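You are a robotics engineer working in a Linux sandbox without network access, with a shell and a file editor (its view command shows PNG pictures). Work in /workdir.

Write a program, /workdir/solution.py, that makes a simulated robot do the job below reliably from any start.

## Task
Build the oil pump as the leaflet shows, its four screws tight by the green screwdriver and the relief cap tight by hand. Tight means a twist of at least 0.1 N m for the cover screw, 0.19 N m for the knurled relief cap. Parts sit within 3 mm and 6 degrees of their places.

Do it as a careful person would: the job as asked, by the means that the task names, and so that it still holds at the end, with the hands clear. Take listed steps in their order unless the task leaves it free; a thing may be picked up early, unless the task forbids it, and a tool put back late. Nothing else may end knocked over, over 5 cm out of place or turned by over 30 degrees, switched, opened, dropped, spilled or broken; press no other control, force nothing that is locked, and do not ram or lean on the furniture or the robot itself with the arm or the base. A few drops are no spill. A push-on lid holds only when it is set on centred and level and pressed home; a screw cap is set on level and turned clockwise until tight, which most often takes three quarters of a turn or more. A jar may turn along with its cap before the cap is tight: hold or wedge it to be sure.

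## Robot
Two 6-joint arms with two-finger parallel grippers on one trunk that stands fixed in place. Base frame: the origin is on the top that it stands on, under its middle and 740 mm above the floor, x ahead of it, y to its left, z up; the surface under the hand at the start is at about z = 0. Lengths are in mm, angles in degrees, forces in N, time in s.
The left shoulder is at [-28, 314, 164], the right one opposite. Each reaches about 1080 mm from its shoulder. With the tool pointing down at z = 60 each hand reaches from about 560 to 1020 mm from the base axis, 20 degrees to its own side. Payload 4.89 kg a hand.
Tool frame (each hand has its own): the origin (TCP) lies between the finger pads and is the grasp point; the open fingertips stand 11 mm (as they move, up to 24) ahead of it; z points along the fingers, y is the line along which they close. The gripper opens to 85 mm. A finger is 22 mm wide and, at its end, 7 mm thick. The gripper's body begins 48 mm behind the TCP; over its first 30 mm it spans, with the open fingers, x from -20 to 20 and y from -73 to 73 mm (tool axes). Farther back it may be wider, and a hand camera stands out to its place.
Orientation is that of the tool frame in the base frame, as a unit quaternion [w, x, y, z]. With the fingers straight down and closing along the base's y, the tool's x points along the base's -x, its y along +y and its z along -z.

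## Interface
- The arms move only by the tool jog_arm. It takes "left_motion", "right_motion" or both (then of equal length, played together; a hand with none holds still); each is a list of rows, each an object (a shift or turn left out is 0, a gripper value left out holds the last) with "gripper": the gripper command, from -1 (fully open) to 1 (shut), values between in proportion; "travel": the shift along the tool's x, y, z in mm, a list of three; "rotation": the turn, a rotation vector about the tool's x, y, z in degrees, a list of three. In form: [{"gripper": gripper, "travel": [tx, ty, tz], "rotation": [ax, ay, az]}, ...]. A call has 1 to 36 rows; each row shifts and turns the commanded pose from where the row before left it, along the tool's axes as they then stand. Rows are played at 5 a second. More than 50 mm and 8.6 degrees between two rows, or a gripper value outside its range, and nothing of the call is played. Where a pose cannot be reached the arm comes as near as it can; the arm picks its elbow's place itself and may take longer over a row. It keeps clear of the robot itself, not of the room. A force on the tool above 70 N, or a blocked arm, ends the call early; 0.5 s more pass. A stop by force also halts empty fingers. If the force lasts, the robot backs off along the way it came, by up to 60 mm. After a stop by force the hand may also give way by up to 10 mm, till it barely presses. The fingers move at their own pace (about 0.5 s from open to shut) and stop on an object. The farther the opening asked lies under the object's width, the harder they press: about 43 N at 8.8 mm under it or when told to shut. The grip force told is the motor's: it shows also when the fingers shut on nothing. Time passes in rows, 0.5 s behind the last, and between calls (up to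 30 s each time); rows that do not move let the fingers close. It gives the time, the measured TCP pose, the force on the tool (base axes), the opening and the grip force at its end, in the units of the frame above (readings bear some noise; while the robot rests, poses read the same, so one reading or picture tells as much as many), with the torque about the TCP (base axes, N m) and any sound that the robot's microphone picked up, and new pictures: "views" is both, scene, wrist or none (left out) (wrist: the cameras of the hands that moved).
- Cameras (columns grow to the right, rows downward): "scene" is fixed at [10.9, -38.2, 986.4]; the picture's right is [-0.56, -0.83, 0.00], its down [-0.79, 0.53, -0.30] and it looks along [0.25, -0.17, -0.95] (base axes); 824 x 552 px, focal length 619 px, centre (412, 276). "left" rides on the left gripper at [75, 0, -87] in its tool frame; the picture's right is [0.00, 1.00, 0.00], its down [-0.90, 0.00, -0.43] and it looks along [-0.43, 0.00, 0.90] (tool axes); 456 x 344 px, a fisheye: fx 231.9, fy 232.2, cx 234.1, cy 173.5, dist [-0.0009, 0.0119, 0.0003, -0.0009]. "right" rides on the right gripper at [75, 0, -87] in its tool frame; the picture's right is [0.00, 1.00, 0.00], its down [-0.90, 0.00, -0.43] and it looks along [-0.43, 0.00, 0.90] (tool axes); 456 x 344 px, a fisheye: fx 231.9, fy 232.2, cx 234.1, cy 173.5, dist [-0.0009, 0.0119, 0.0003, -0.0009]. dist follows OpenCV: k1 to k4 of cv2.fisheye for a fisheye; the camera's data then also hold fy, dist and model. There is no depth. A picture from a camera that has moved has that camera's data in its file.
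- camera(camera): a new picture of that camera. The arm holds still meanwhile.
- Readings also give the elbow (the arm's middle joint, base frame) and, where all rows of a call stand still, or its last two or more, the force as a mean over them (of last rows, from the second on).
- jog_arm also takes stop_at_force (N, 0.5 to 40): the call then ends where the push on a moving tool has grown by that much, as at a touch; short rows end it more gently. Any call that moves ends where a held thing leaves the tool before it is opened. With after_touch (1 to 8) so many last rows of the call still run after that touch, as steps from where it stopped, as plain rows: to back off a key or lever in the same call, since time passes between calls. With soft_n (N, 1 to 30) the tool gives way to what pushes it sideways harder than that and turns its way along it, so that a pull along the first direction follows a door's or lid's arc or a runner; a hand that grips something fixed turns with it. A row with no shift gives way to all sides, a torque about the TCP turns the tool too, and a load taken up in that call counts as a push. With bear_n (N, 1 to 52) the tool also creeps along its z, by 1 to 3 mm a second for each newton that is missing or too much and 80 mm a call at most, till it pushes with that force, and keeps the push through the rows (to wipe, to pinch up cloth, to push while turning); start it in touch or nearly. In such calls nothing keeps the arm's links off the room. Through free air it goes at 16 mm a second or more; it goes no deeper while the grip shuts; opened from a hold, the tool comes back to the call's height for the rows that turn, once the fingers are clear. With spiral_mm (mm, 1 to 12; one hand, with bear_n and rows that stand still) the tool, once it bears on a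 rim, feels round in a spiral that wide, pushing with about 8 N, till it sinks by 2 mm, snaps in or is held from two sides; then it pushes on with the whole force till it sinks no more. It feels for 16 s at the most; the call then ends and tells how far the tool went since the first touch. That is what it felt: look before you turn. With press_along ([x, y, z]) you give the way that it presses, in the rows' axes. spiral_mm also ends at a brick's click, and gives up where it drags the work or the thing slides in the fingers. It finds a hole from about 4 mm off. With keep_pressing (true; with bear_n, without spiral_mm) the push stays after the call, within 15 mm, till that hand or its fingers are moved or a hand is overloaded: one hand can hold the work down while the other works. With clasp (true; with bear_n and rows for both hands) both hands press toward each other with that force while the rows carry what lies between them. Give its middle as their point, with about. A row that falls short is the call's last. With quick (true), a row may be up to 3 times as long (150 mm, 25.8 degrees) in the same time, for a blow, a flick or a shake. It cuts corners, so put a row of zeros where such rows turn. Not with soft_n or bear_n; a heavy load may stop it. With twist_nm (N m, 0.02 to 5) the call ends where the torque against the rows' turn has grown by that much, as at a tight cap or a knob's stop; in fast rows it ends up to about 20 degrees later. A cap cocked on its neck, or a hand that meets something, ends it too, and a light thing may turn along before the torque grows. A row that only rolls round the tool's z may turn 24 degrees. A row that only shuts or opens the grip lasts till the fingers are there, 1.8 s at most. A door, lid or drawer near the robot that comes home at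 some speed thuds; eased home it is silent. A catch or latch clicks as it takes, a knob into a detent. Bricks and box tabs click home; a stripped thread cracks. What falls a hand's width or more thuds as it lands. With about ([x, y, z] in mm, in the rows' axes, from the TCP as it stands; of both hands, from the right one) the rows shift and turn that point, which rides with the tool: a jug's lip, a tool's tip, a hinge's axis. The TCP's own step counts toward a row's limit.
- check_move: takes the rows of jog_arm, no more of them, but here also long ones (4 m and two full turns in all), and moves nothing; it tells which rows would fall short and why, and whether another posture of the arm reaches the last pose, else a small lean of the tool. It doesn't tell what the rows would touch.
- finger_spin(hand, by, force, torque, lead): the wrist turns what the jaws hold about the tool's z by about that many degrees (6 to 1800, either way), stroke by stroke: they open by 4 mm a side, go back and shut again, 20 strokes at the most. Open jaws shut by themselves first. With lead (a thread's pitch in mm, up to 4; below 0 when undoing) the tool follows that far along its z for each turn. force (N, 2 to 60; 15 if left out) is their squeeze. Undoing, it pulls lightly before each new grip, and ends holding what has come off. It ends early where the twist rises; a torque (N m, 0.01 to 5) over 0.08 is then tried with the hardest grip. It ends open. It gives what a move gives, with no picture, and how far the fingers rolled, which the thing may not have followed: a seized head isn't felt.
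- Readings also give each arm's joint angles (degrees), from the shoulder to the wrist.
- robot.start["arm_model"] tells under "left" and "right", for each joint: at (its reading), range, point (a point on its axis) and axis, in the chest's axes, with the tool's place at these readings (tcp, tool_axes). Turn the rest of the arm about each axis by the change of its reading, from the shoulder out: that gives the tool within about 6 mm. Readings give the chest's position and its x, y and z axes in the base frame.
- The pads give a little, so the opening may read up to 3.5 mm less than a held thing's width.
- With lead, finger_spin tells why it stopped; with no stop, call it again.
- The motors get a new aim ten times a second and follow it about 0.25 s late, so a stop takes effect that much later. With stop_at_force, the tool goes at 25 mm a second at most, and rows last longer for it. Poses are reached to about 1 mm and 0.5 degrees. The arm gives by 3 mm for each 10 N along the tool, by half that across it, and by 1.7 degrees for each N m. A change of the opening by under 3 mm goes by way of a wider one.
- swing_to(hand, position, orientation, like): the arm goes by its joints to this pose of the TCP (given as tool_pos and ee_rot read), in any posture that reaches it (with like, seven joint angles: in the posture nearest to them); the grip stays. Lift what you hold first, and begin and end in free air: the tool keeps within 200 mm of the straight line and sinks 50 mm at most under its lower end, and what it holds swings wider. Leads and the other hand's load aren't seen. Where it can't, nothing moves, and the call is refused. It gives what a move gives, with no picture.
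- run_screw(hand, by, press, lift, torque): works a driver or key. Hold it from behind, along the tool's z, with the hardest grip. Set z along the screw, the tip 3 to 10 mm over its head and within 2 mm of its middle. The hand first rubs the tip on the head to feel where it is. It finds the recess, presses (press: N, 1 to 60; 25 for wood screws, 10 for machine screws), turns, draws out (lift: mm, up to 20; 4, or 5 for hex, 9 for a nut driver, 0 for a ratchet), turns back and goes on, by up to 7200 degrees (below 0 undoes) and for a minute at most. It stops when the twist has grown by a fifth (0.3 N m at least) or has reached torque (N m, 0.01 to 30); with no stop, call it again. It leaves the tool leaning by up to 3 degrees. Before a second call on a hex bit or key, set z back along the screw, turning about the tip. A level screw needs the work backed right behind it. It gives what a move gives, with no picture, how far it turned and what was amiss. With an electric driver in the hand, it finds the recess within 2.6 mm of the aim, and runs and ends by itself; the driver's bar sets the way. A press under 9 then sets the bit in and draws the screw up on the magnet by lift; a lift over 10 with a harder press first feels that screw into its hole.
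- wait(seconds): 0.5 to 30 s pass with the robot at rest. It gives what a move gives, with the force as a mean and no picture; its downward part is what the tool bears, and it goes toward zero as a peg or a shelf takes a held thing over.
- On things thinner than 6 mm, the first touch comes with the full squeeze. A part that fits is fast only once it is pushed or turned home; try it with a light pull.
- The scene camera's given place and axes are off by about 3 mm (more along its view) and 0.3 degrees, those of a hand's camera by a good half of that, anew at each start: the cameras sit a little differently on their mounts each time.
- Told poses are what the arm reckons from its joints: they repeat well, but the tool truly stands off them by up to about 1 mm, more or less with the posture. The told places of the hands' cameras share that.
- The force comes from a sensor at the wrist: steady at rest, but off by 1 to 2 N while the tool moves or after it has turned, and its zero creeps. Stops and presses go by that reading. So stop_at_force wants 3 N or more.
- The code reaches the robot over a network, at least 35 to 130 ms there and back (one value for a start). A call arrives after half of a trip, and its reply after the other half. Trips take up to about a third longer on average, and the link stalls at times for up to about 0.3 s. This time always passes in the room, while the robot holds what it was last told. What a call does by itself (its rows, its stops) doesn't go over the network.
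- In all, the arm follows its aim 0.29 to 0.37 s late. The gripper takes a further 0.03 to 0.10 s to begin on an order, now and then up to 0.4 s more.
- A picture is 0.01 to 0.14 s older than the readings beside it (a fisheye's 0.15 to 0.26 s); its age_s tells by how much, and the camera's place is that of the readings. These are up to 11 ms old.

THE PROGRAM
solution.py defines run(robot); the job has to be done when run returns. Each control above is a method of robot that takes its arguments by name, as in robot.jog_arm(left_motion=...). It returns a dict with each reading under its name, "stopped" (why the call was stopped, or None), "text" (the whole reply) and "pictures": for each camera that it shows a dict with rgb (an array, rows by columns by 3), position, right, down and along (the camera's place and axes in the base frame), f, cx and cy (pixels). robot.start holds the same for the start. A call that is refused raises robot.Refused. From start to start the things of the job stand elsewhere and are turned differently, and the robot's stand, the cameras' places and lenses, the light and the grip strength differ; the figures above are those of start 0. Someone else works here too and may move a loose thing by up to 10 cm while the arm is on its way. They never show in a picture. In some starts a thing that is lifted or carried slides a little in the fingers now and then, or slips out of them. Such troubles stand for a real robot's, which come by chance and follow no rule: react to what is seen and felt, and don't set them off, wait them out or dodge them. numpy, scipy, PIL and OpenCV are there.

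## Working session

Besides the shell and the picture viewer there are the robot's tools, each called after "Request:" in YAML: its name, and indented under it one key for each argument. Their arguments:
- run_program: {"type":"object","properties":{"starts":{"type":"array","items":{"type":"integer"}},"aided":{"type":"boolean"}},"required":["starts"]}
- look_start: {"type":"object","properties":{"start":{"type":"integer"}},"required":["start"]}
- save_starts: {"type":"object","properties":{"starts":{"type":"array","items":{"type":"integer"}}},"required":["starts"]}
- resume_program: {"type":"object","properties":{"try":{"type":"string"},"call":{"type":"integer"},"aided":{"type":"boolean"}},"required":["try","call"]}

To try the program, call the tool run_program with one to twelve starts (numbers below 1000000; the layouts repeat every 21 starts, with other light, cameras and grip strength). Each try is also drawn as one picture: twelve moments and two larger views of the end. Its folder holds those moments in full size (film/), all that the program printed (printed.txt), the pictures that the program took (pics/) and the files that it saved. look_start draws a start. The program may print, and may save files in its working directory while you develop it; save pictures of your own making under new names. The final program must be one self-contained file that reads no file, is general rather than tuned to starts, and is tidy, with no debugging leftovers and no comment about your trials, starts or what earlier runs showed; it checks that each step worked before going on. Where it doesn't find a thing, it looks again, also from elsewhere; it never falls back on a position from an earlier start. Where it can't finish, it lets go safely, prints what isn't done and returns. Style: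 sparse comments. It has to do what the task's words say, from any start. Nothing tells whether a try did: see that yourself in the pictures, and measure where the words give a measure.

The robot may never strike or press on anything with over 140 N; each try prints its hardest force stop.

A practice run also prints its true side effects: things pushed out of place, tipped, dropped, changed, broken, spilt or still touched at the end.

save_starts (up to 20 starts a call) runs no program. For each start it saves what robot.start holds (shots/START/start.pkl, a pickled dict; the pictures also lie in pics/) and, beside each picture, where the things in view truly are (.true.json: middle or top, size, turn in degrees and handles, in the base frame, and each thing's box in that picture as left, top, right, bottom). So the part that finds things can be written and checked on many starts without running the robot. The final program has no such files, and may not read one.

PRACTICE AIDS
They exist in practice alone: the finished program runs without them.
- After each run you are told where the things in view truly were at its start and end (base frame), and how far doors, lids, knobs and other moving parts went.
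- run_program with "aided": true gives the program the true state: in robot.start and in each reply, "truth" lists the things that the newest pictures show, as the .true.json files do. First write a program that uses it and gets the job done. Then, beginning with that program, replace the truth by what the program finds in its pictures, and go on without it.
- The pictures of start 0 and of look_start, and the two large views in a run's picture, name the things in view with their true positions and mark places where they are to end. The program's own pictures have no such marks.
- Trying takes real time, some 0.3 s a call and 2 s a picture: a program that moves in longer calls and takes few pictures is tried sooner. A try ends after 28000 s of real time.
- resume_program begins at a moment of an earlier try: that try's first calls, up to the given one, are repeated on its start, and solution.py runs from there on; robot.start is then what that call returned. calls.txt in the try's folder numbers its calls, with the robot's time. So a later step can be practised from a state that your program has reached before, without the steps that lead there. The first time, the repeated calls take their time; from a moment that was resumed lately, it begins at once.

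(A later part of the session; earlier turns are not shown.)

```bash
cd /workdir; cat src/65_fit.py src/70_driver.py src/75_run.py
```

```text
# ---------------------------------------------------------------- fitting parts

# Where a part belongs; the height of its foot when it may first touch; at which heights it may be let go.
Seat = collections.namedtuple("Seat", "kind x y z entry releases")
PUMP = ([Seat("dowel", 0, y, 16.5, 28, [16.5]) for y in (45, -45)]
        + [Seat("housing", 0, 0, 28, 57.5, [28]), Seat("drive", 0, 16, 17.5, 35, [17.5]),
           Seat("idler", 0, -16, 17.5, 35, [17.5]), Seat("cover", 0, 0, 46, 84.5, [46]),
           Seat("bush", 0, 16, 47, 84.5, [47]), Seat("bush", 0, -16, 47, 68.5, [47])]
        + [Seat("screw", x, y, 27.3, 58, [28, 33]) for x, y in SCREW_SEATS])
VALVE = [Seat("piston", 0, -92, 22, 52, [43, 47.5]), Seat("spring", 0, -92, 44, 52, [44, 47.5]),
         Seat("cap", 0, -92, 44.5, 55, [44.5])]


def sight_station(rig, view):
    """The station's pose as this view shows it."""
    built = [t for t in rig.things if t.built]
    mark = Thing("base", rig.station)
    fit_edges(mark, [view], [1, 1, 0.01, 0.01, 0.01, 0.01], built)
    return mark.T


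def about(point, degrees):
    return pose(point) @ turn(Z, degrees) @ pose(-point)


def bear(rig, hand, force, twist=0.0, rows=5, **options):
    """Presses down, turning the load to and fro about its axis by twist."""
    T = rig.aim[hand]
    swings = np.sin(np.linspace(0, 2 * np.pi, 21)[1:]) * twist
    poses = [about(carried(rig, hand).middle, a) @ T for a in swings] if twist else [T] * rows
    return rig.play(hand, poses, bear_n=force, press_along=(-T[2, :3]).tolist(), **options)


def push_home(rig, hand, seat, goal):
    """Lowers the load into its seat, feeling for the way in wherever it catches."""
    T, level = goal @ inv(rig.load[hand][1]), goal[2, 3] - rig.station[2, 3]
    above, beyond = seat.entry - level, 2.0 * (level < seat.z + 1.5)

    def short():
        return rig.tool(hand)[2, 3] - T[2, 3]

    caught = sink(rig, hand, shift(z=above + 9) @ T, 5) or sink(rig, hand, shift(z=above + 3) @ T, 1.5)
    remedies, meshings = [], [12, -24] * (seat.kind == "idler")
    for _ in range(16):
        if not caught:
            sink(rig, hand, shift(z=-beyond) @ T, 1.2)
        before = short()
        # A part that has slid in the fingers bottoms a little early.
        if before < np.clip(above - 3, 1.5, 6) or not holding(rig, hand):
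            astray = norm((carried(rig, hand).T - goal)[:2, 3]) > (6 if seat.kind == "screw" else 3.2)
            return holding(rig, hand) and not astray
        if meshings and before > above - 4:
            rig.glide(hand, shift(z=above + 4) @ T, 3)
            T = about(goal[:3, 3], meshings.pop(0)) @ T
            rig.glide(hand, shift(z=above + 4) @ T, 3)
            caught = False
            continue
        twists = [{"twist": 18}] * (seat.kind == "idler") + [{"twist": 1.5}] * (seat.kind in PLATES)
        remedies = remedies or [{}, *twists, {"spiral_mm": 3}, {"spiral_mm": 6}, None]
        remedy = remedies.pop(0)
        if remedy is None:
            break
        bear(rig, hand, 11, **remedy)
        caught = short() > before - 3
        if not caught:
            remedies = []
            if "spiral_mm" in remedy:
                T = pose([*rig.tool(hand)[:2, 3], T[2, 3]], rig.tool(hand)[:3, :3])
    return False


def reach_over(rig, part, opening, level, hands=HANDS, leans=(0,)):
    """Brings an empty hand over the part; gives it and its pose with the lowest edge of the fingers at level."""
    yaws = (90, 270) if part.kind in PLATES else range(0, 360, 15)
    balls = gripper_balls(opening)
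    for lean, hand in itertools.product(leans, hands):
        tips = turn(Y, lean) @ DOWN @ shift(x=11 * np.sign(lean) * (abs(lean) > 5), z=-fingertip(opening))
        tools = np.array([pose([*part.T[:2, 3], level]) @ turn(Z, yaw) @ tips for yaw in yaws])
        spare = spare_room(rig, hand, [(tools, balls), (shift(z=40) @ tools, balls)], [part])
        cost = norm((joints(hand, tools) - rig.q(hand)) * SWEEP) - 5 * np.minimum(spare, 8)
        T = tools[np.where(spare > 0.5, cost, np.inf).argmin()]
        if spare.max() > 0.5 and rig.way_for(hand, [T], [part]):
            rig.go(hand, raised(T, balls, max(level, part.T[2, 3] + part.length) + 16), [T], [part])
            rig.set_opening(hand, opening)
            return hand, T
    raise Setback(f"the hand cannot get over the {part.kind}")


def stands_proud(rig, part, hands=HANDS):
    """Feels by how much the top of a built part stands above where it should, after pressing it home."""
    opening = max(2 * part.solids[-1, 3] - 9, 0)
    hand, T = reach_over(rig, part, opening, part.T[2, 3] + part.length, hands, (0, 8, -8, 16, -16, 26, -26))
    sink(rig, hand, shift(z=-5) @ T, 1.5, 4)
    if rig.tool(hand)[2, 3] > T[2, 3] + 1.2:
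        bear(rig, hand, 18, rows=8)
    proud = rig.tool(hand)[2, 3] - T[2, 3]
    withdraw(rig, hand, 15)
    return proud


def next_move(rig, seat):
    """A move toward filling the seat, and whether it ends there."""
    room = Thing("room", rig.station, [slab(29, 54, 29, 100), rod(16, 44, 100, y=-92)])
    intruders = [t for t in loose(rig) if gap_to(t, [room]) < 3]
    clearing = cheapest(plan_laying(rig, part) for part in intruders)
    if clearing:
        return clearing, False
    goals = [(1.5 * i, rig.station @ shift(seat.x, seat.y, z)) for i, z in enumerate(seat.releases)]
    parts = known(rig, seat.kind)
    move = cheapest(plan_move(rig, part, goals, 10) for part in parts)
    # Pressed home in a grip from the side, a part may swivel between the pads.
    doubt = 4 * (move is not None and angle(move.grip[:3, 2], -Z) > 40)
    if move and move.cost + doubt < 6:
        return move, True
    detour = cheapest(plan_standing(rig, part, goals) for part in parts)
    if move and not (detour and detour.cost < move.cost + doubt + 1):
        return move, True
    detour = detour or cheapest(plan_laying(rig, p) for p in parts) or cheapest(plan_clearing(rig, p) for p in parts)
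    if not detour:
        survey(rig)
        raise Setback(f"the {seat.kind} cannot be reached")
    return detour, False


def install(rig, seat):
    """Finds a part for the seat and builds it in, or brings it a step nearer to that."""
    move, direct = next_move(rig, seat)
    hand, part = move.hand, move.part
    take(rig, move)
    if not direct:
        set_down(rig, hand, move.goal)
        return False
    view = hover(rig, hand, move.goal)
    if not push_home(rig, hand, seat, sight_station(rig, view) @ inv(rig.station) @ move.goal):
        raise Setback(f"the {seat.kind} does not go in")
    release(rig, hand, move.width)
    part.T, part.built = rig.station @ shift(seat.x, seat.y, seat.z), True
    # The piston is out of the fingers' reach; the spring's height vouches for it.
    proud = 0 if seat.kind == "piston" else stands_proud(rig, part, (hand, OTHER[hand]))
    if abs(proud) > 2.8:
        part.T, part.built, part.found = shift(z=proud) @ part.T, False, np.inf
        if proud < 0:
            recover(rig, part, part.middle, (130,))
        raise Setback(f"the {seat.kind} is not in its seat")
    return True


def tighten_cap(rig):
    cap = next(t for t in rig.things if t.kind == "cap" and t.built)
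    hand, T = reach_over(rig, cap, 42, cap.T[2, 3] + 21, leans=(0, 1, -1, 2, -2, 3, -3))
    if sink(rig, hand, T, 3):
        raise Setback("the fingers do not get round the cap")
    for _ in range(5):
        reply = rig.work(hand, rig.robot.finger_spin(hand=hand, by=720, force=25, torque=0.35, lead=1.5))
        if reply["stopped"]:
            break
    withdraw(rig, hand)
    cap.T = rig.station @ shift(VALVE[-1].x, VALVE[-1].y, VALVE[-1].z - 4.2)
    return "twist" in (reply["stopped"] or "") and stands_proud(rig, cap) < 1.5


# ---------------------------------------------------------------- the screwdriver

def side_grip(from_tip, width, depth):
    return pose((depth - fingertip(width), 0, from_tip), np.column_stack([Z, -Y, X]))


# The right hand lifts the driver by its handle; the left holds it by the collar while the right changes its grip.
HANDLE_GRIP = side_grip(170, 33, 10)
COLLAR_GRIP = turn(Z, 90) @ side_grip(114, 25, 8) @ turn(Z, 180)
REAR_GRIP = shift(z=148 + fingertip(33)) @ DOWN @ turn(Z, 180)
GAUGE_POSE = COLLAR_GRIP @ shift(x=35, z=-55)
BACK_OFF = shift(z=-85)
MEETINGS = [shift(x, y, z) @ turn(Z, 186) for z in (190, 230) for x in (280, 250) for y in (-300, -260)]
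HEAD_LOOSE, HEAD_TIGHT = 67.5, 61.7


def wielded(rig, hand):
    """Whether the hand holds the driver in one of its working grips."""
    part, held = rig.load[hand]
    working = (HANDLE_GRIP, REAR_GRIP) if hand == "right" else (COLLAR_GRIP,)
    return part.kind == "driver" and any(norm((G @ held)[:3, 3]) < 45 and norm(rotvec(G @ held)) < 20 for G in working)


def held_from_behind(rig):
    return rig.load["right"] and abs(rig.load["right"][1][2, 2]) > 0.7


def plan_fetching(rig, driver):
    rolls = np.array([turn(Z, a) for a in (0, 8, -8, 16, -16)])
    picks = driver.T @ rolls @ HANDLE_GRIP
    for opening in (50, 43):
        spare = access(rig, "right", picks, 33, opening, driver, rise=CRUISE + 6)
        if spare.max() > 0.8 and rig.way_for("right", [picks[spare.argmax()]], [driver], opening):
            cost = np.where(spare > 0.8, 3 / (1 + np.abs(spare)) + mistrust(rig, "right", picks) + 0.2 * np.arange(5), 99)
            return Move(0, driver, "right", 33, opening, HANDLE_GRIP, rolls[cost.argmin()], None)
    return None


def fetch_driver(rig):
    """Takes the driver by its handle; where the right hand cannot, the driver or a neighbour is moved first."""
    plans = (plan_clearing, plan_laying) if rig.driver_home is None else (plan_laying, plan_clearing)
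    for _ in range(4):
        driver = max(known(rig, "driver"), key=lambda t: t.quality)
        move = plan_fetching(rig, driver) or plans[0](rig, driver) or plans[1](rig, driver)
        if not move:
            break
        try:
            take(rig, move)
        finally:
            if rig.load[move.hand] and move.part is driver and rig.driver_home is None:
                rig.driver_home = driver.T
        if move.goal is None:
            return
        set_down(rig, move.hand, move.goal)
    survey(rig)
    raise Setback("the driver cannot be reached")


def go_to_meeting(rig):
    """Holds the driver upright, with the right hand, where both hands can get at it."""
    meetings, driver = np.array(MEETINGS), rig.load["right"][0]
    poses = {"right": [HANDLE_GRIP, HANDLE_GRIP @ BACK_OFF, REAR_GRIP, REAR_GRIP @ BACK_OFF],
             "left": [COLLAR_GRIP, COLLAR_GRIP @ BACK_OFF, GAUGE_POSE]}
    checks = {h: [(meetings @ G, rig.hand_balls(h, 60, (driver, inv(G)))) for G in poses[h]] for h in HANDS}
    spare = np.minimum(*(spare_room(rig, h, checks[h]) for h in HANDS))
    rig.meeting = meetings[np.minimum(spare, 15).argmax()]
    rig.go("right", rig.meeting @ inv(rig.load["right"][1]))


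def sight_driver(rig, hand):
    """Corrects the driver's pose in the other hand by a picture from this one."""
    holder = OTHER[hand]
    view, driver = unmasked(snap(rig, hand)), carried(rig, holder)
    if not holding(rig, holder):
        raise Setback("the driver has slipped out")
    others = [fingers(rig, side) for side in HANDS]
    pivot = rig.tool(holder) @ shift(z=fingertip(rig.gap(holder)) - 12)
    steps = list(itertools.product(range(-8, 9, 2), range(-12, 13, 2), np.arange(-9, 9.1, 1)))
    moves = np.array([pivot @ shift(x, 0, z) @ turn(Y, a) @ inv(pivot) for x, z, a in steps])
    driver.T = moves[np.argmax(support(driver, view, moves, others) - 0.003 * norm(np.array(steps)))] @ driver.T
    fit_edges(driver, [view], [2, 0.01, 2, 0.01, 2, 0.01], others, pivot)
    rig.load[holder] = driver, inv(rig.tool(holder)) @ driver.T


def face_driver(rig, hand, grip, opening):
    """Brings an empty hand to where it can go in for that grip, while the other one holds still."""
    T = carried(rig, OTHER[hand]).T @ grip @ BACK_OFF
    rig.set_opening(hand, opening)
    if norm((T - rig.tool(hand))[:3, 3]) < 70 and norm(rotvec(inv(T) @ rig.tool(hand))) < 15:
        rig.glide(hand, T)
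    elif not rig.travel(hand, joints(hand, T)[0], 400):
        raise Setback("no free way to the driver")
    if grip is not REAR_GRIP:
        sight_driver(rig, hand)


def hand_over(rig, hand, grip, width):
    """The hand takes the driver from the other one."""
    giver = OTHER[hand]
    face_driver(rig, hand, grip, width + 27)
    driver = rig.load[giver][0]
    try:
        rig.glide(hand, driver.T @ grip @ shift(z=-65), 10)
        if sink(rig, hand, driver.T @ grip, 4):
            raise Setback("the fingers met the driver")
        grasp(rig, hand, driver, grip, width)
    except Setback:
        giver = hand
        raise
    finally:
        rig.load[giver] = None
        rig.set_opening(giver, 60)
        rig.line(giver, rig.aim[giver] @ BACK_OFF, 15)
    rig.glide(hand, rig.meeting @ inv(rig.load[hand][1]), 10)


def roll_to(rig, hand, roll):
    way = roll - rig.q(hand)[5]
    rig.run_to(hand, [rig.aim[hand] @ turn(Z, a) for a in np.linspace(0, way, int(abs(way) / 8) + 2)[1:]])


def gauge_tip(rig):
    """Measures how the driver sits in the right hand, turning it before the left camera; tells if it sits true."""
    face_driver(rig, "left", COLLAR_GRIP, 85)
    driver, held = rig.load["right"]
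    rig.glide("left", driver.T @ GAUGE_POSE)
    facing, shots = rig.q("right")[5], []
    for roll in (-135, -45, 45, 135):
        roll_to(rig, "right", roll)
        shots.append((unmasked(snap(rig, "left")), rig.tool("right")))
    roll_to(rig, "right", facing)
    shaft = Thing("driver", pose(), SHAPES["driver"][:3])
    for width in (5, 4, 3, 2, 2, 2):
        fits = []
        for view, tool in shots:
            shaft.T = tool @ held
            fit_edges(shaft, [view], [3, 3, 3, 2, 2, 0.01], frame=shaft.T, widths=(width, width, 2, 1.5, 1.2, 1))
            off = inv(held) @ inv(tool) @ shaft.T
            fits.append([*off[:3, 3], *rotvec(off)])
        held = held @ nudge(np.mean(fits, 0) * [1.5, 1.5, 1, 1.5, 1.5, 0])
    rig.load["right"] = driver, held
    tip = (REAR_GRIP @ held)[:3, 3]
    return norm(tip[:2]) < 3.5 and abs(tip[2]) < 6


def wield_driver(rig):
    """Gets the driver into the right hand, held true from behind, and learns where its tip is."""
    if not any(rig.load.values()):
        fetch_driver(rig)
    if rig.load["right"]:
        go_to_meeting(rig)
    true = held_from_behind(rig) and gauge_tip(rig)
    for _ in range(2):
        if not true:
            if rig.load["right"]:
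                hand_over(rig, "left", COLLAR_GRIP, 25)
            hand_over(rig, "right", REAR_GRIP, 33)
            true = gauge_tip(rig)
    rig.park("left")


def return_driver(rig):
    if held_from_behind(rig):
        go_to_meeting(rig)
        hand_over(rig, "left", COLLAR_GRIP, 25)
    if rig.load["left"]:
        hand_over(rig, "right", HANDLE_GRIP, 33)
        sight_driver(rig, "left")
        rig.park("left")
    if not rig.load["right"]:
        fetch_driver(rig)
    set_down(rig, "right", rig.driver_home)
    driver, home = known(rig, "driver")[0], Thing("driver", rig.driver_home)
    return norm(driver.middle - home.middle) < 30 and angle(driver.axis, home.axis) < 18


def screwing_pose(rig, tip):
    """The most upright tool pose that puts the driver's tip there and leaves the arm room to turn and sway."""
    def leaning(lean):
        return np.array([turn(Z, a) @ turn(Y, lean) @ turn(Z, -a) for a in range(0, 360, 30 if lean else 360)])

    rolls = np.array([turn(Z, a) @ DOWN @ pose(-rig.load["right"][1][:3, 3]) for a in range(0, 360, 20)])
    options = []
    for lean in (0, 1.5, 2.5, 3.5, 4.5):
        for L in leaning(lean):
            q = joints("right", pose(tip) @ L @ leaning(1.5)[::2, None] @ rolls)
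            spare = np.sort(rig.clearance("right", q, gripper_balls(33), other=None).reshape(-1, len(rolls)))[:, 2].min()
            options.append((min(spare, 3) - lean + 0.01 * spare, L))
        if max(worth for worth, _ in options) >= 3 - lean:
            break
    tools = pose(tip) @ max(options, key=lambda option: option[0])[1] @ rolls
    return tools[np.nan_to_num(np.abs(joints("right", tools)[:, 5] + 10), nan=999).argmin()]


def tighten_screw(rig, x, y, attempt):
    def tip():
        return carry(inv(station), carried(rig, "right").T[:3, 3]) - [x, y, 0]

    wield_driver(rig)
    head = np.array([x, y, HEAD_LOOSE])
    T = screwing_pose(rig, carry(rig.station, head))
    station = sight_station(rig, hover(rig, "right", T @ rig.load["right"][1]))
    aside = carry(turn(Z, 120 * attempt), 1.0 * X) * (attempt > 1)
    T = pose(carry(station, head) - carry(rig.station, head) + aside) @ T
    if not sink(rig, "right", shift(z=12) @ T, 4):
        sink(rig, "right", shift(z=-10) @ T, 1.2, 4)
    stopped = "the bit has missed the head"
    if HEAD_TIGHT - 2.5 < tip()[2] < HEAD_LOOSE + 6:
        rig.line("right", shift(z=tip()[2] - HEAD_LOOSE + 6) @ T, 3)
        for _ in range(6):
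            stopped = rig.work("right", rig.robot.run_screw(hand="right", by=3600, press=10, lift=4, torque=0.25))["stopped"]
            if stopped or norm(tip()[:2]) > 7:
                break
    home = abs(tip()[2] - HEAD_TIGHT) < 2.2 and norm(tip()[:2]) < 8
    withdraw(rig, "right")
    if not (home and "twist" in (stopped or "")):
        raise Setback("the screw is not known to be tight: " + (stopped or "the driver has shifted"))
    return True


# ---------------------------------------------------------------- the job

def find_station(rig):
    pictures = rig.robot.start["pictures"]
    views = [View(rig, pictures[name], name if name in HANDS else None) for name in pictures]
    rig.station, plain = guess_station(views)
    for hand in HANDS * 2:
        if plain < 1500:
            rig.glide(hand, shift(z=60) @ rig.aim[hand] @ turn(Z, -40))
            views.append(snap(rig, hand))
            rig.station, plain = guess_station(views)
    rig.things[2:] = [Thing(kind, rig.station) for kind in ("base", "gear rack", "pin rack", "neighbour")]
    rig.things += [Thing("leaflet", rig.station @ shift(*at) @ LEAN) for at in ((185, -25), (227.5, 525))]
    rough = rig.station
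    calibrate(rig, [view for hand in HANDS for view in look_round(rig, carry(rough, [0, 0, 28]), 200, 4, hands=[hand])])
    for thing in rig.things[2:]:
        thing.T = rig.station @ inv(rough) @ thing.T
    survey(rig)
    return True


def steps():
    """The job as (name, action) pairs; an action takes the rig and the attempt's number, and tells if it is done."""
    def fitting(seats):
        return [(f"fit the {s.kind} at ({s.x}, {s.y})", lambda rig, _, s=s: install(rig, s)) for s in seats]

    screws = [(f"tighten the screw at {xy}", lambda rig, n, xy=xy: tighten_screw(rig, *xy, n)) for xy in SCREW_SEATS]
    return ([("find the pump base and the parts", lambda rig, _: find_station(rig))] + fitting(PUMP) + screws
            + [("put the screwdriver back", lambda rig, _: return_driver(rig))] + fitting(VALVE)
            + [("tighten the cap", lambda rig, _: tighten_cap(rig))])


def persist(rig, action, tries=10):
    """Repeats an action until it is done, tidying up after each setback."""
    upset = False
    for attempt in range(tries):
        try:
            if upset:
                tidy_up(rig)
                upset = False
            if action(rig, attempt):
                return True
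        except (Setback, rig.robot.Refused) as trouble:
            print("setback:", trouble)
            upset = True
    return False


def stand_down(rig, _):
    tidy_up(rig)
    if any(rig.load.values()):
        return_driver(rig)
    for hand in HANDS:
        rig.park(hand)
    return True


def run(robot):
    rig, todo = Rig(robot), steps()
    while todo and persist(rig, todo[0][1]):
        todo.pop(0)
    persist(rig, stand_down, 3)
    print("not done: " + "; ".join(name for name, _ in todo) if todo else "the pump is built")
```

```bash
cd /workdir; cat src/50_view.py src/52_edges.py
```

```text
# ---------------------------------------------------------------- pictures

class View:
    """A picture with its camera's pose, and which of its pixels the robot leaves free."""

    def __init__(self, rig, picture, hand=None):
        self.hand = hand
        self.told = pose(picture["position"], np.column_stack([picture[k] for k in ("right", "down", "along")]))
        self.T = self.told @ rig.mount.get(hand, pose())
        self.focal = np.array([picture["f"], picture.get("fy", picture["f"])])
        self.centre = np.array([picture["cx"], picture["cy"]])
        self.dist = picture.get("dist")
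        self.rgb = cv2.GaussianBlur(picture["rgb"], (0, 0), 0.6)
        self.shape = self.rgb.shape[:2]
        self.backdrop = None
        self.free = norm(self.pixels() - self.centre) < (1.02 * self.focal[0] if hand else 1e3)
        for side in HANDS:
            T, capsules = links(side, rig.q(side))
            balls = rig.hand_balls(side, load=None)
            if side == hand:
                balls = balls[balls[:, 2] > -90]
            arm = [[*p, r, 0] for a, b, r in capsules for p in np.linspace(a[0], b[0], int(norm(b - a)[0] / 25) + 2)]
            balls[:, :3] = carry(T[0], balls[:, :3])
            self.free &= ~self.cover_balls(np.vstack([balls, arm]), 3.0)
            if rig.load[side]:
                hidden = np.zeros(self.shape, np.uint8)
                for outline in rims_of(rig.load[side][0].kind, 3.0):
                    self.paint(hidden, carry(T[0] @ rig.load[side][1], outline), 1)
                self.free &= hidden == 0

    @property
    def eye(self):
        return self.T[:3, 3]

    def pixels(self):
        return np.moveaxis(np.indices(self.shape, np.float32)[::-1], 0, -1)

    def project(self, points, T=None):
        T = self.T if T is None else T
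        p = (points - T[:3, 3]) @ T[:3, :3]
        r = np.hypot(p[..., 0], p[..., 1]) + 1e-9
        off_axis = np.minimum(np.arctan2(r, p[..., 2]), 1.5)
        if self.dist is None:
            spread = np.tan(off_axis)
        else:
            spread = off_axis * np.polyval([*self.dist[::-1], 1], off_axis ** 2)
        return self.centre + self.focal * p[..., :2] * (spread / r)[..., None]

    def cast(self, points, level=0.0):
        """Where the lines of sight through points meet a level plane."""
        return self.eye + (points - self.eye) * (self.eye[2] - level) / np.maximum(self.eye[2] - points[..., 2:], 20)

    def floor(self):
        """Where each pixel's line of sight meets the table."""
        flat = (self.pixels() - self.centre) / self.focal
        spread = norm(flat) + 1e-9
        off_axis = spread / np.polyval([*self.dist[::-1], 1], spread ** 2)
        rays = np.dstack([flat * (np.sin(off_axis) / spread)[..., None], np.cos(off_axis)]) @ self.T[:3, :3].T
        return self.eye + rays * self.eye[2] / np.maximum(-rays[..., 2:], 1e-3)

    def paint(self, image, points, value):
        """Fills the outline of a convex set of points."""
        points = points[angle(points - self.eye, self.T[:3, 2]) < 84]
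        if len(points) > 2:
            cv2.fillConvexPoly(image, cv2.convexHull(np.int32(self.project(points) * 16)), value, shift=4)

    def sample(self, image, uv):
        flat = np.asarray(uv, np.float32).reshape(-1, 2)
        rows = np.resize(flat, (len(flat) // 1024 + 1, 1024, 2))
        values = cv2.remap(image, rows, None, cv2.INTER_LINEAR)
        return values.reshape(-1, *image.shape[2:])[:len(flat)].reshape(*uv.shape[:-1], *image.shape[2:])

    def cover_balls(self, balls, margin):
        mask = np.zeros(self.shape, np.uint8)
        to, radius = balls[:, :3] - self.eye, balls[:, 3] + margin
        keep = (norm(to) > radius) & (angle(to, self.T[:3, 2]) < 100)
        to, half = unit(to[keep]), np.arcsin(radius[keep] / norm(to[keep]))[:, None, None]
        u = unit(np.cross(to, self.T[:3, 0] + 0.3 * self.T[:3, 1]))
        a = np.linspace(0, 2 * np.pi, 16, endpoint=False)[:, None]
        cone = np.cos(half) * to[:, None] + np.sin(half) * (np.cos(a) * u[:, None] + np.sin(a) * np.cross(to, u)[:, None])
        for outline in self.project(self.eye + cone):
            cv2.fillPoly(mask, [np.round(outline).astype(np.int32)], 1)
        return mask > 0


def lattice(low, high, step, z=0.0):
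    x, y = (np.arange(a, b, step, dtype=float) for a, b in zip(low, high))
    return np.stack(np.broadcast_arrays(x[:, None], y, float(z)), -1)


def tints(rgb):
    """Brightness, red against green, and green against blue, on a log scale."""
    return np.log(rgb + np.float32(6)) @ np.array([[0.3, 1, 0], [0.5, -1, 1], [0.2, 0, -1]], np.float32)


def guess_station(views):
    """Where the red plate and the two racks stand on the green mat, and how plainly."""
    floor, stencil = lattice((0, -1100), (700, 600), 4, 10), lattice((-120, -340), (120.1, 280), 4, 3)
    plate, rack, rack2 = (Thing(k, pose()).distance(stencil) for k in ("base", "gear rack", "pin rack"))
    fixed = np.minimum(plate, np.minimum(rack, rack2))
    ring = (plate < 0) & (Thing("base", pose()).distance(stencil + 15 * Z) > 4)
    band = (fixed > 4) & (fixed < 35)
    score = 0
    for view in views:
        tint = tints(view.rgb)
        green = (tint[..., 2] * 0.3 - tint[..., 1])[view.free & (tint[..., 0] > 3)]
        mat = np.median(tint[view.free & (tint[..., 0] > 3)][green > np.percentile(green, 85)], 0)
        tint = tint - mat
        is_mat = (tint[..., 1] < 0.11) & (np.abs(tint[..., 2]) < 0.2)
        is_red = (tint[..., 1] > 0.55) & (tint[..., 2] < 0.25)
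        uv = view.project(floor)
        for mask, weights in ((2 * is_mat - 1, band - 1.0 * (fixed < 0)), (is_red, 5.0 * ring - 2 * band)):
            seen = view.sample((mask * view.free).astype(np.float32), uv)
            score = score + cv2.matchTemplate(seen, weights.astype(np.float32), cv2.TM_CCORR)
    i, j = np.unravel_index(score.argmax(), score.shape)
    rival = np.where(norm(np.moveaxis(np.indices(score.shape), 0, -1) - [i, j]) > 15, score, 0).max()
    return shift(*(floor[i, j] - stencil[0, 0])[:2]), score[i, j] - rival


# ---------------------------------------------------------------- fitting models to edges

RAY_STEPS = np.array([1.5, 3, 5, 8, 12, 17, 23, 30, 38, 48, 60, 75])[:, None]
PROFILE = np.arange(-8, 8.1, 0.5)


def edges(thing, eye, others=()):
    """Points and directions of the edges that show from eye."""
    step = 1.2 + (thing.high - thing.low).max() / 70
    local = carry(inv(thing.T), eye)
    points, directions = [], []
    for solid in [*thing.solids, *HOLES.get(thing.kind, ())]:
        x, y, z, radius, _, half, corner = solid
        ring, normals = rim(solid, step)
        for level in {z - half, z + half}:
            points.append(ring + level * Z)
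            directions.append(np.cross(Z, normals))
        to = (local - [x, y, 0]) * [1, 1, 0]
        if half and corner == radius < norm(to):
            for sign in (-1, 1):
                out = carry(turn(Z, sign * np.degrees(np.arccos(radius / norm(to)))), radius * unit(to))
                levels = np.arange(z - half + step / 2, z + half, step)[:, None]
                points.append(out + [x, y, 0] + levels * Z)
                directions.append(Z + 0 * levels)
    points, directions = carry(thing.T, np.vstack(points)), np.vstack(directions) @ thing.T[:3, :3].T
    rays = points[:, None] + RAY_STEPS * unit(eye - points)[:, None]
    shown = thing.distance(rays).min(1) > -0.15
    for other in others:
        if other is not thing and other.distance(thing.middle) < thing.radius + 70:
            shown[shown] = other.distance(rays[shown]).min(1) > 0
    return points[shown], directions[shown]


def edge_offsets(view, points, directions, width):
    """Per edge point: its pixel and normal, the offset of the picture's edge along that, and its strength."""
    uv = view.project(points)
    along = view.project(points + 0.1 * directions) - uv
    normals = unit(along[:, ::-1] * [1, -1])
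    profile = view.sample(view.rgb, uv[:, None] + PROFILE[:, None] * normals[:, None]).astype(np.float32)
    slope = norm((profile[:, 2:] - profile[:, :-2]) / (profile.mean(1, keepdims=True) + 25)) ** 2
    pull = slope * np.exp(-0.5 * (PROFILE[1:-1] / width) ** 2)
    total = pull.sum(1) + 1e-9
    offsets = pull @ PROFILE[1:-1] / total
    free = np.minimum(*(view.sample(view.free.view(np.uint8), uv + s * 2 * normals) for s in (-1, 1)))
    strength = total / width / (total / width + 0.04) * np.minimum(norm(along) / 0.1, 2) / 2
    return uv, normals, offsets, strength * free


def nudge(amounts):
    return pose(amounts[:3]) @ turn(amounts[3:])


def edge_equations(view, thing, width, moves, others=()):
    """Weighted pixel offsets of the thing's edges, and how each of the small moves changes them."""
    points, directions = edges(thing, view.eye, others)
    if not len(points):
        return np.zeros((0, len(moves))), np.zeros(0)
    uv, normals, offsets, strength = edge_offsets(view, points, directions, width)
    weight = np.sqrt(strength / (1 + (offsets / (0.6 * width)) ** 2))
    slopes = np.stack([dot(view.project(carry(move, points)) - uv, normals) for move in moves], 1)
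    return slopes * weight[:, None], offsets * weight


def solve(equations, spreads, drift):
    """The least-squares step; spreads is how far each unknown may stray, drift how far it has."""
    A, b = (np.concatenate(part) for part in zip(*equations))
    prior = 4.0 / np.square(spreads)
    return np.linalg.solve(A.T @ A + np.diag(prior), A.T @ b - prior * drift)


def calibrate(rig, views):
    """Fits the station's place and both camera mounts to the edges of the pump base."""
    steps = np.eye(6)
    spreads = np.array([30, 30, 0.5, 0.05, 0.05, 0.2] + [2, 2, 2, 0.25, 0.25, 0.25] * 2)
    rough, drift = rig.station, np.zeros(18)
    for width in (5, 5, 4, 4, 3, 3, 2, 2, 1.5, 1.5, 1.2, 1.2, 1, 1, 1, 1):
        base, equations = Thing("base", rig.station), []
        for view in views:
            moves = [base.T @ nudge(s) @ inv(base.T) for s in steps]
            moves += [view.T @ inv(nudge(s * (view.hand == hand))) @ inv(view.T) for hand in HANDS for s in steps]
            equations.append(edge_equations(view, base, width, moves))
        drift += 1.4 * solve(equations, spreads, drift)
        rig.station = rough @ nudge(drift[:6])
        rig.mount = {hand: nudge(drift[6 * i + 6:6 * i + 12]) for i, hand in enumerate(HANDS)}
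        for view in views:
            view.T = view.told @ rig.mount[view.hand]


def fit_edges(thing, views, spreads, others=(), frame=np.eye(4), widths=(2, 2, 1.5, 1.5, 1.2, 1.2, 1, 1)):
    """Moves the thing onto its edges; spreads says how far it may shift and turn about frame's axes."""
    rough, drift = thing.T, np.zeros(6)
    pivot = pose(thing.middle, frame[:3, :3])
    moves = [pivot @ nudge(step) @ inv(pivot) for step in np.eye(6)]
    for width in widths:
        drift += 1.4 * solve([edge_equations(v, thing, width, moves, others) for v in views], spreads, drift)
        thing.T = pivot @ nudge(drift) @ inv(pivot) @ rough
    return drift


def support(thing, view, moves, others=()):
    """How plainly the view shows the thing's edges after each of the moves."""
    points, directions = edges(thing, view.eye, others)
    turns = moves[:, :3, :3].transpose(0, 2, 1)
    points = points @ turns + moves[:, None, :3, 3]
    uv = view.project(points)
    along = view.project(points + 0.1 * directions @ turns) - uv
    weight = np.minimum(norm(along) / 0.1, 2) * view.sample(view.free.view(np.uint8), uv)
    contrasts = []
    for step in (1.3 * unit(along[..., ::-1] * [1, -1]), 1.3 * unit(along)):
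        a, b = (view.sample(view.rgb, uv + s * step).astype(np.float32) for s in (-1, 1))
        change = norm((a - b) / ((a + b) / 2 + 25))
        contrasts.append(change / (change + 0.2))
    return ((contrasts[0] - contrasts[1]) * weight).sum(1) / (weight.sum(1) + 10)
```

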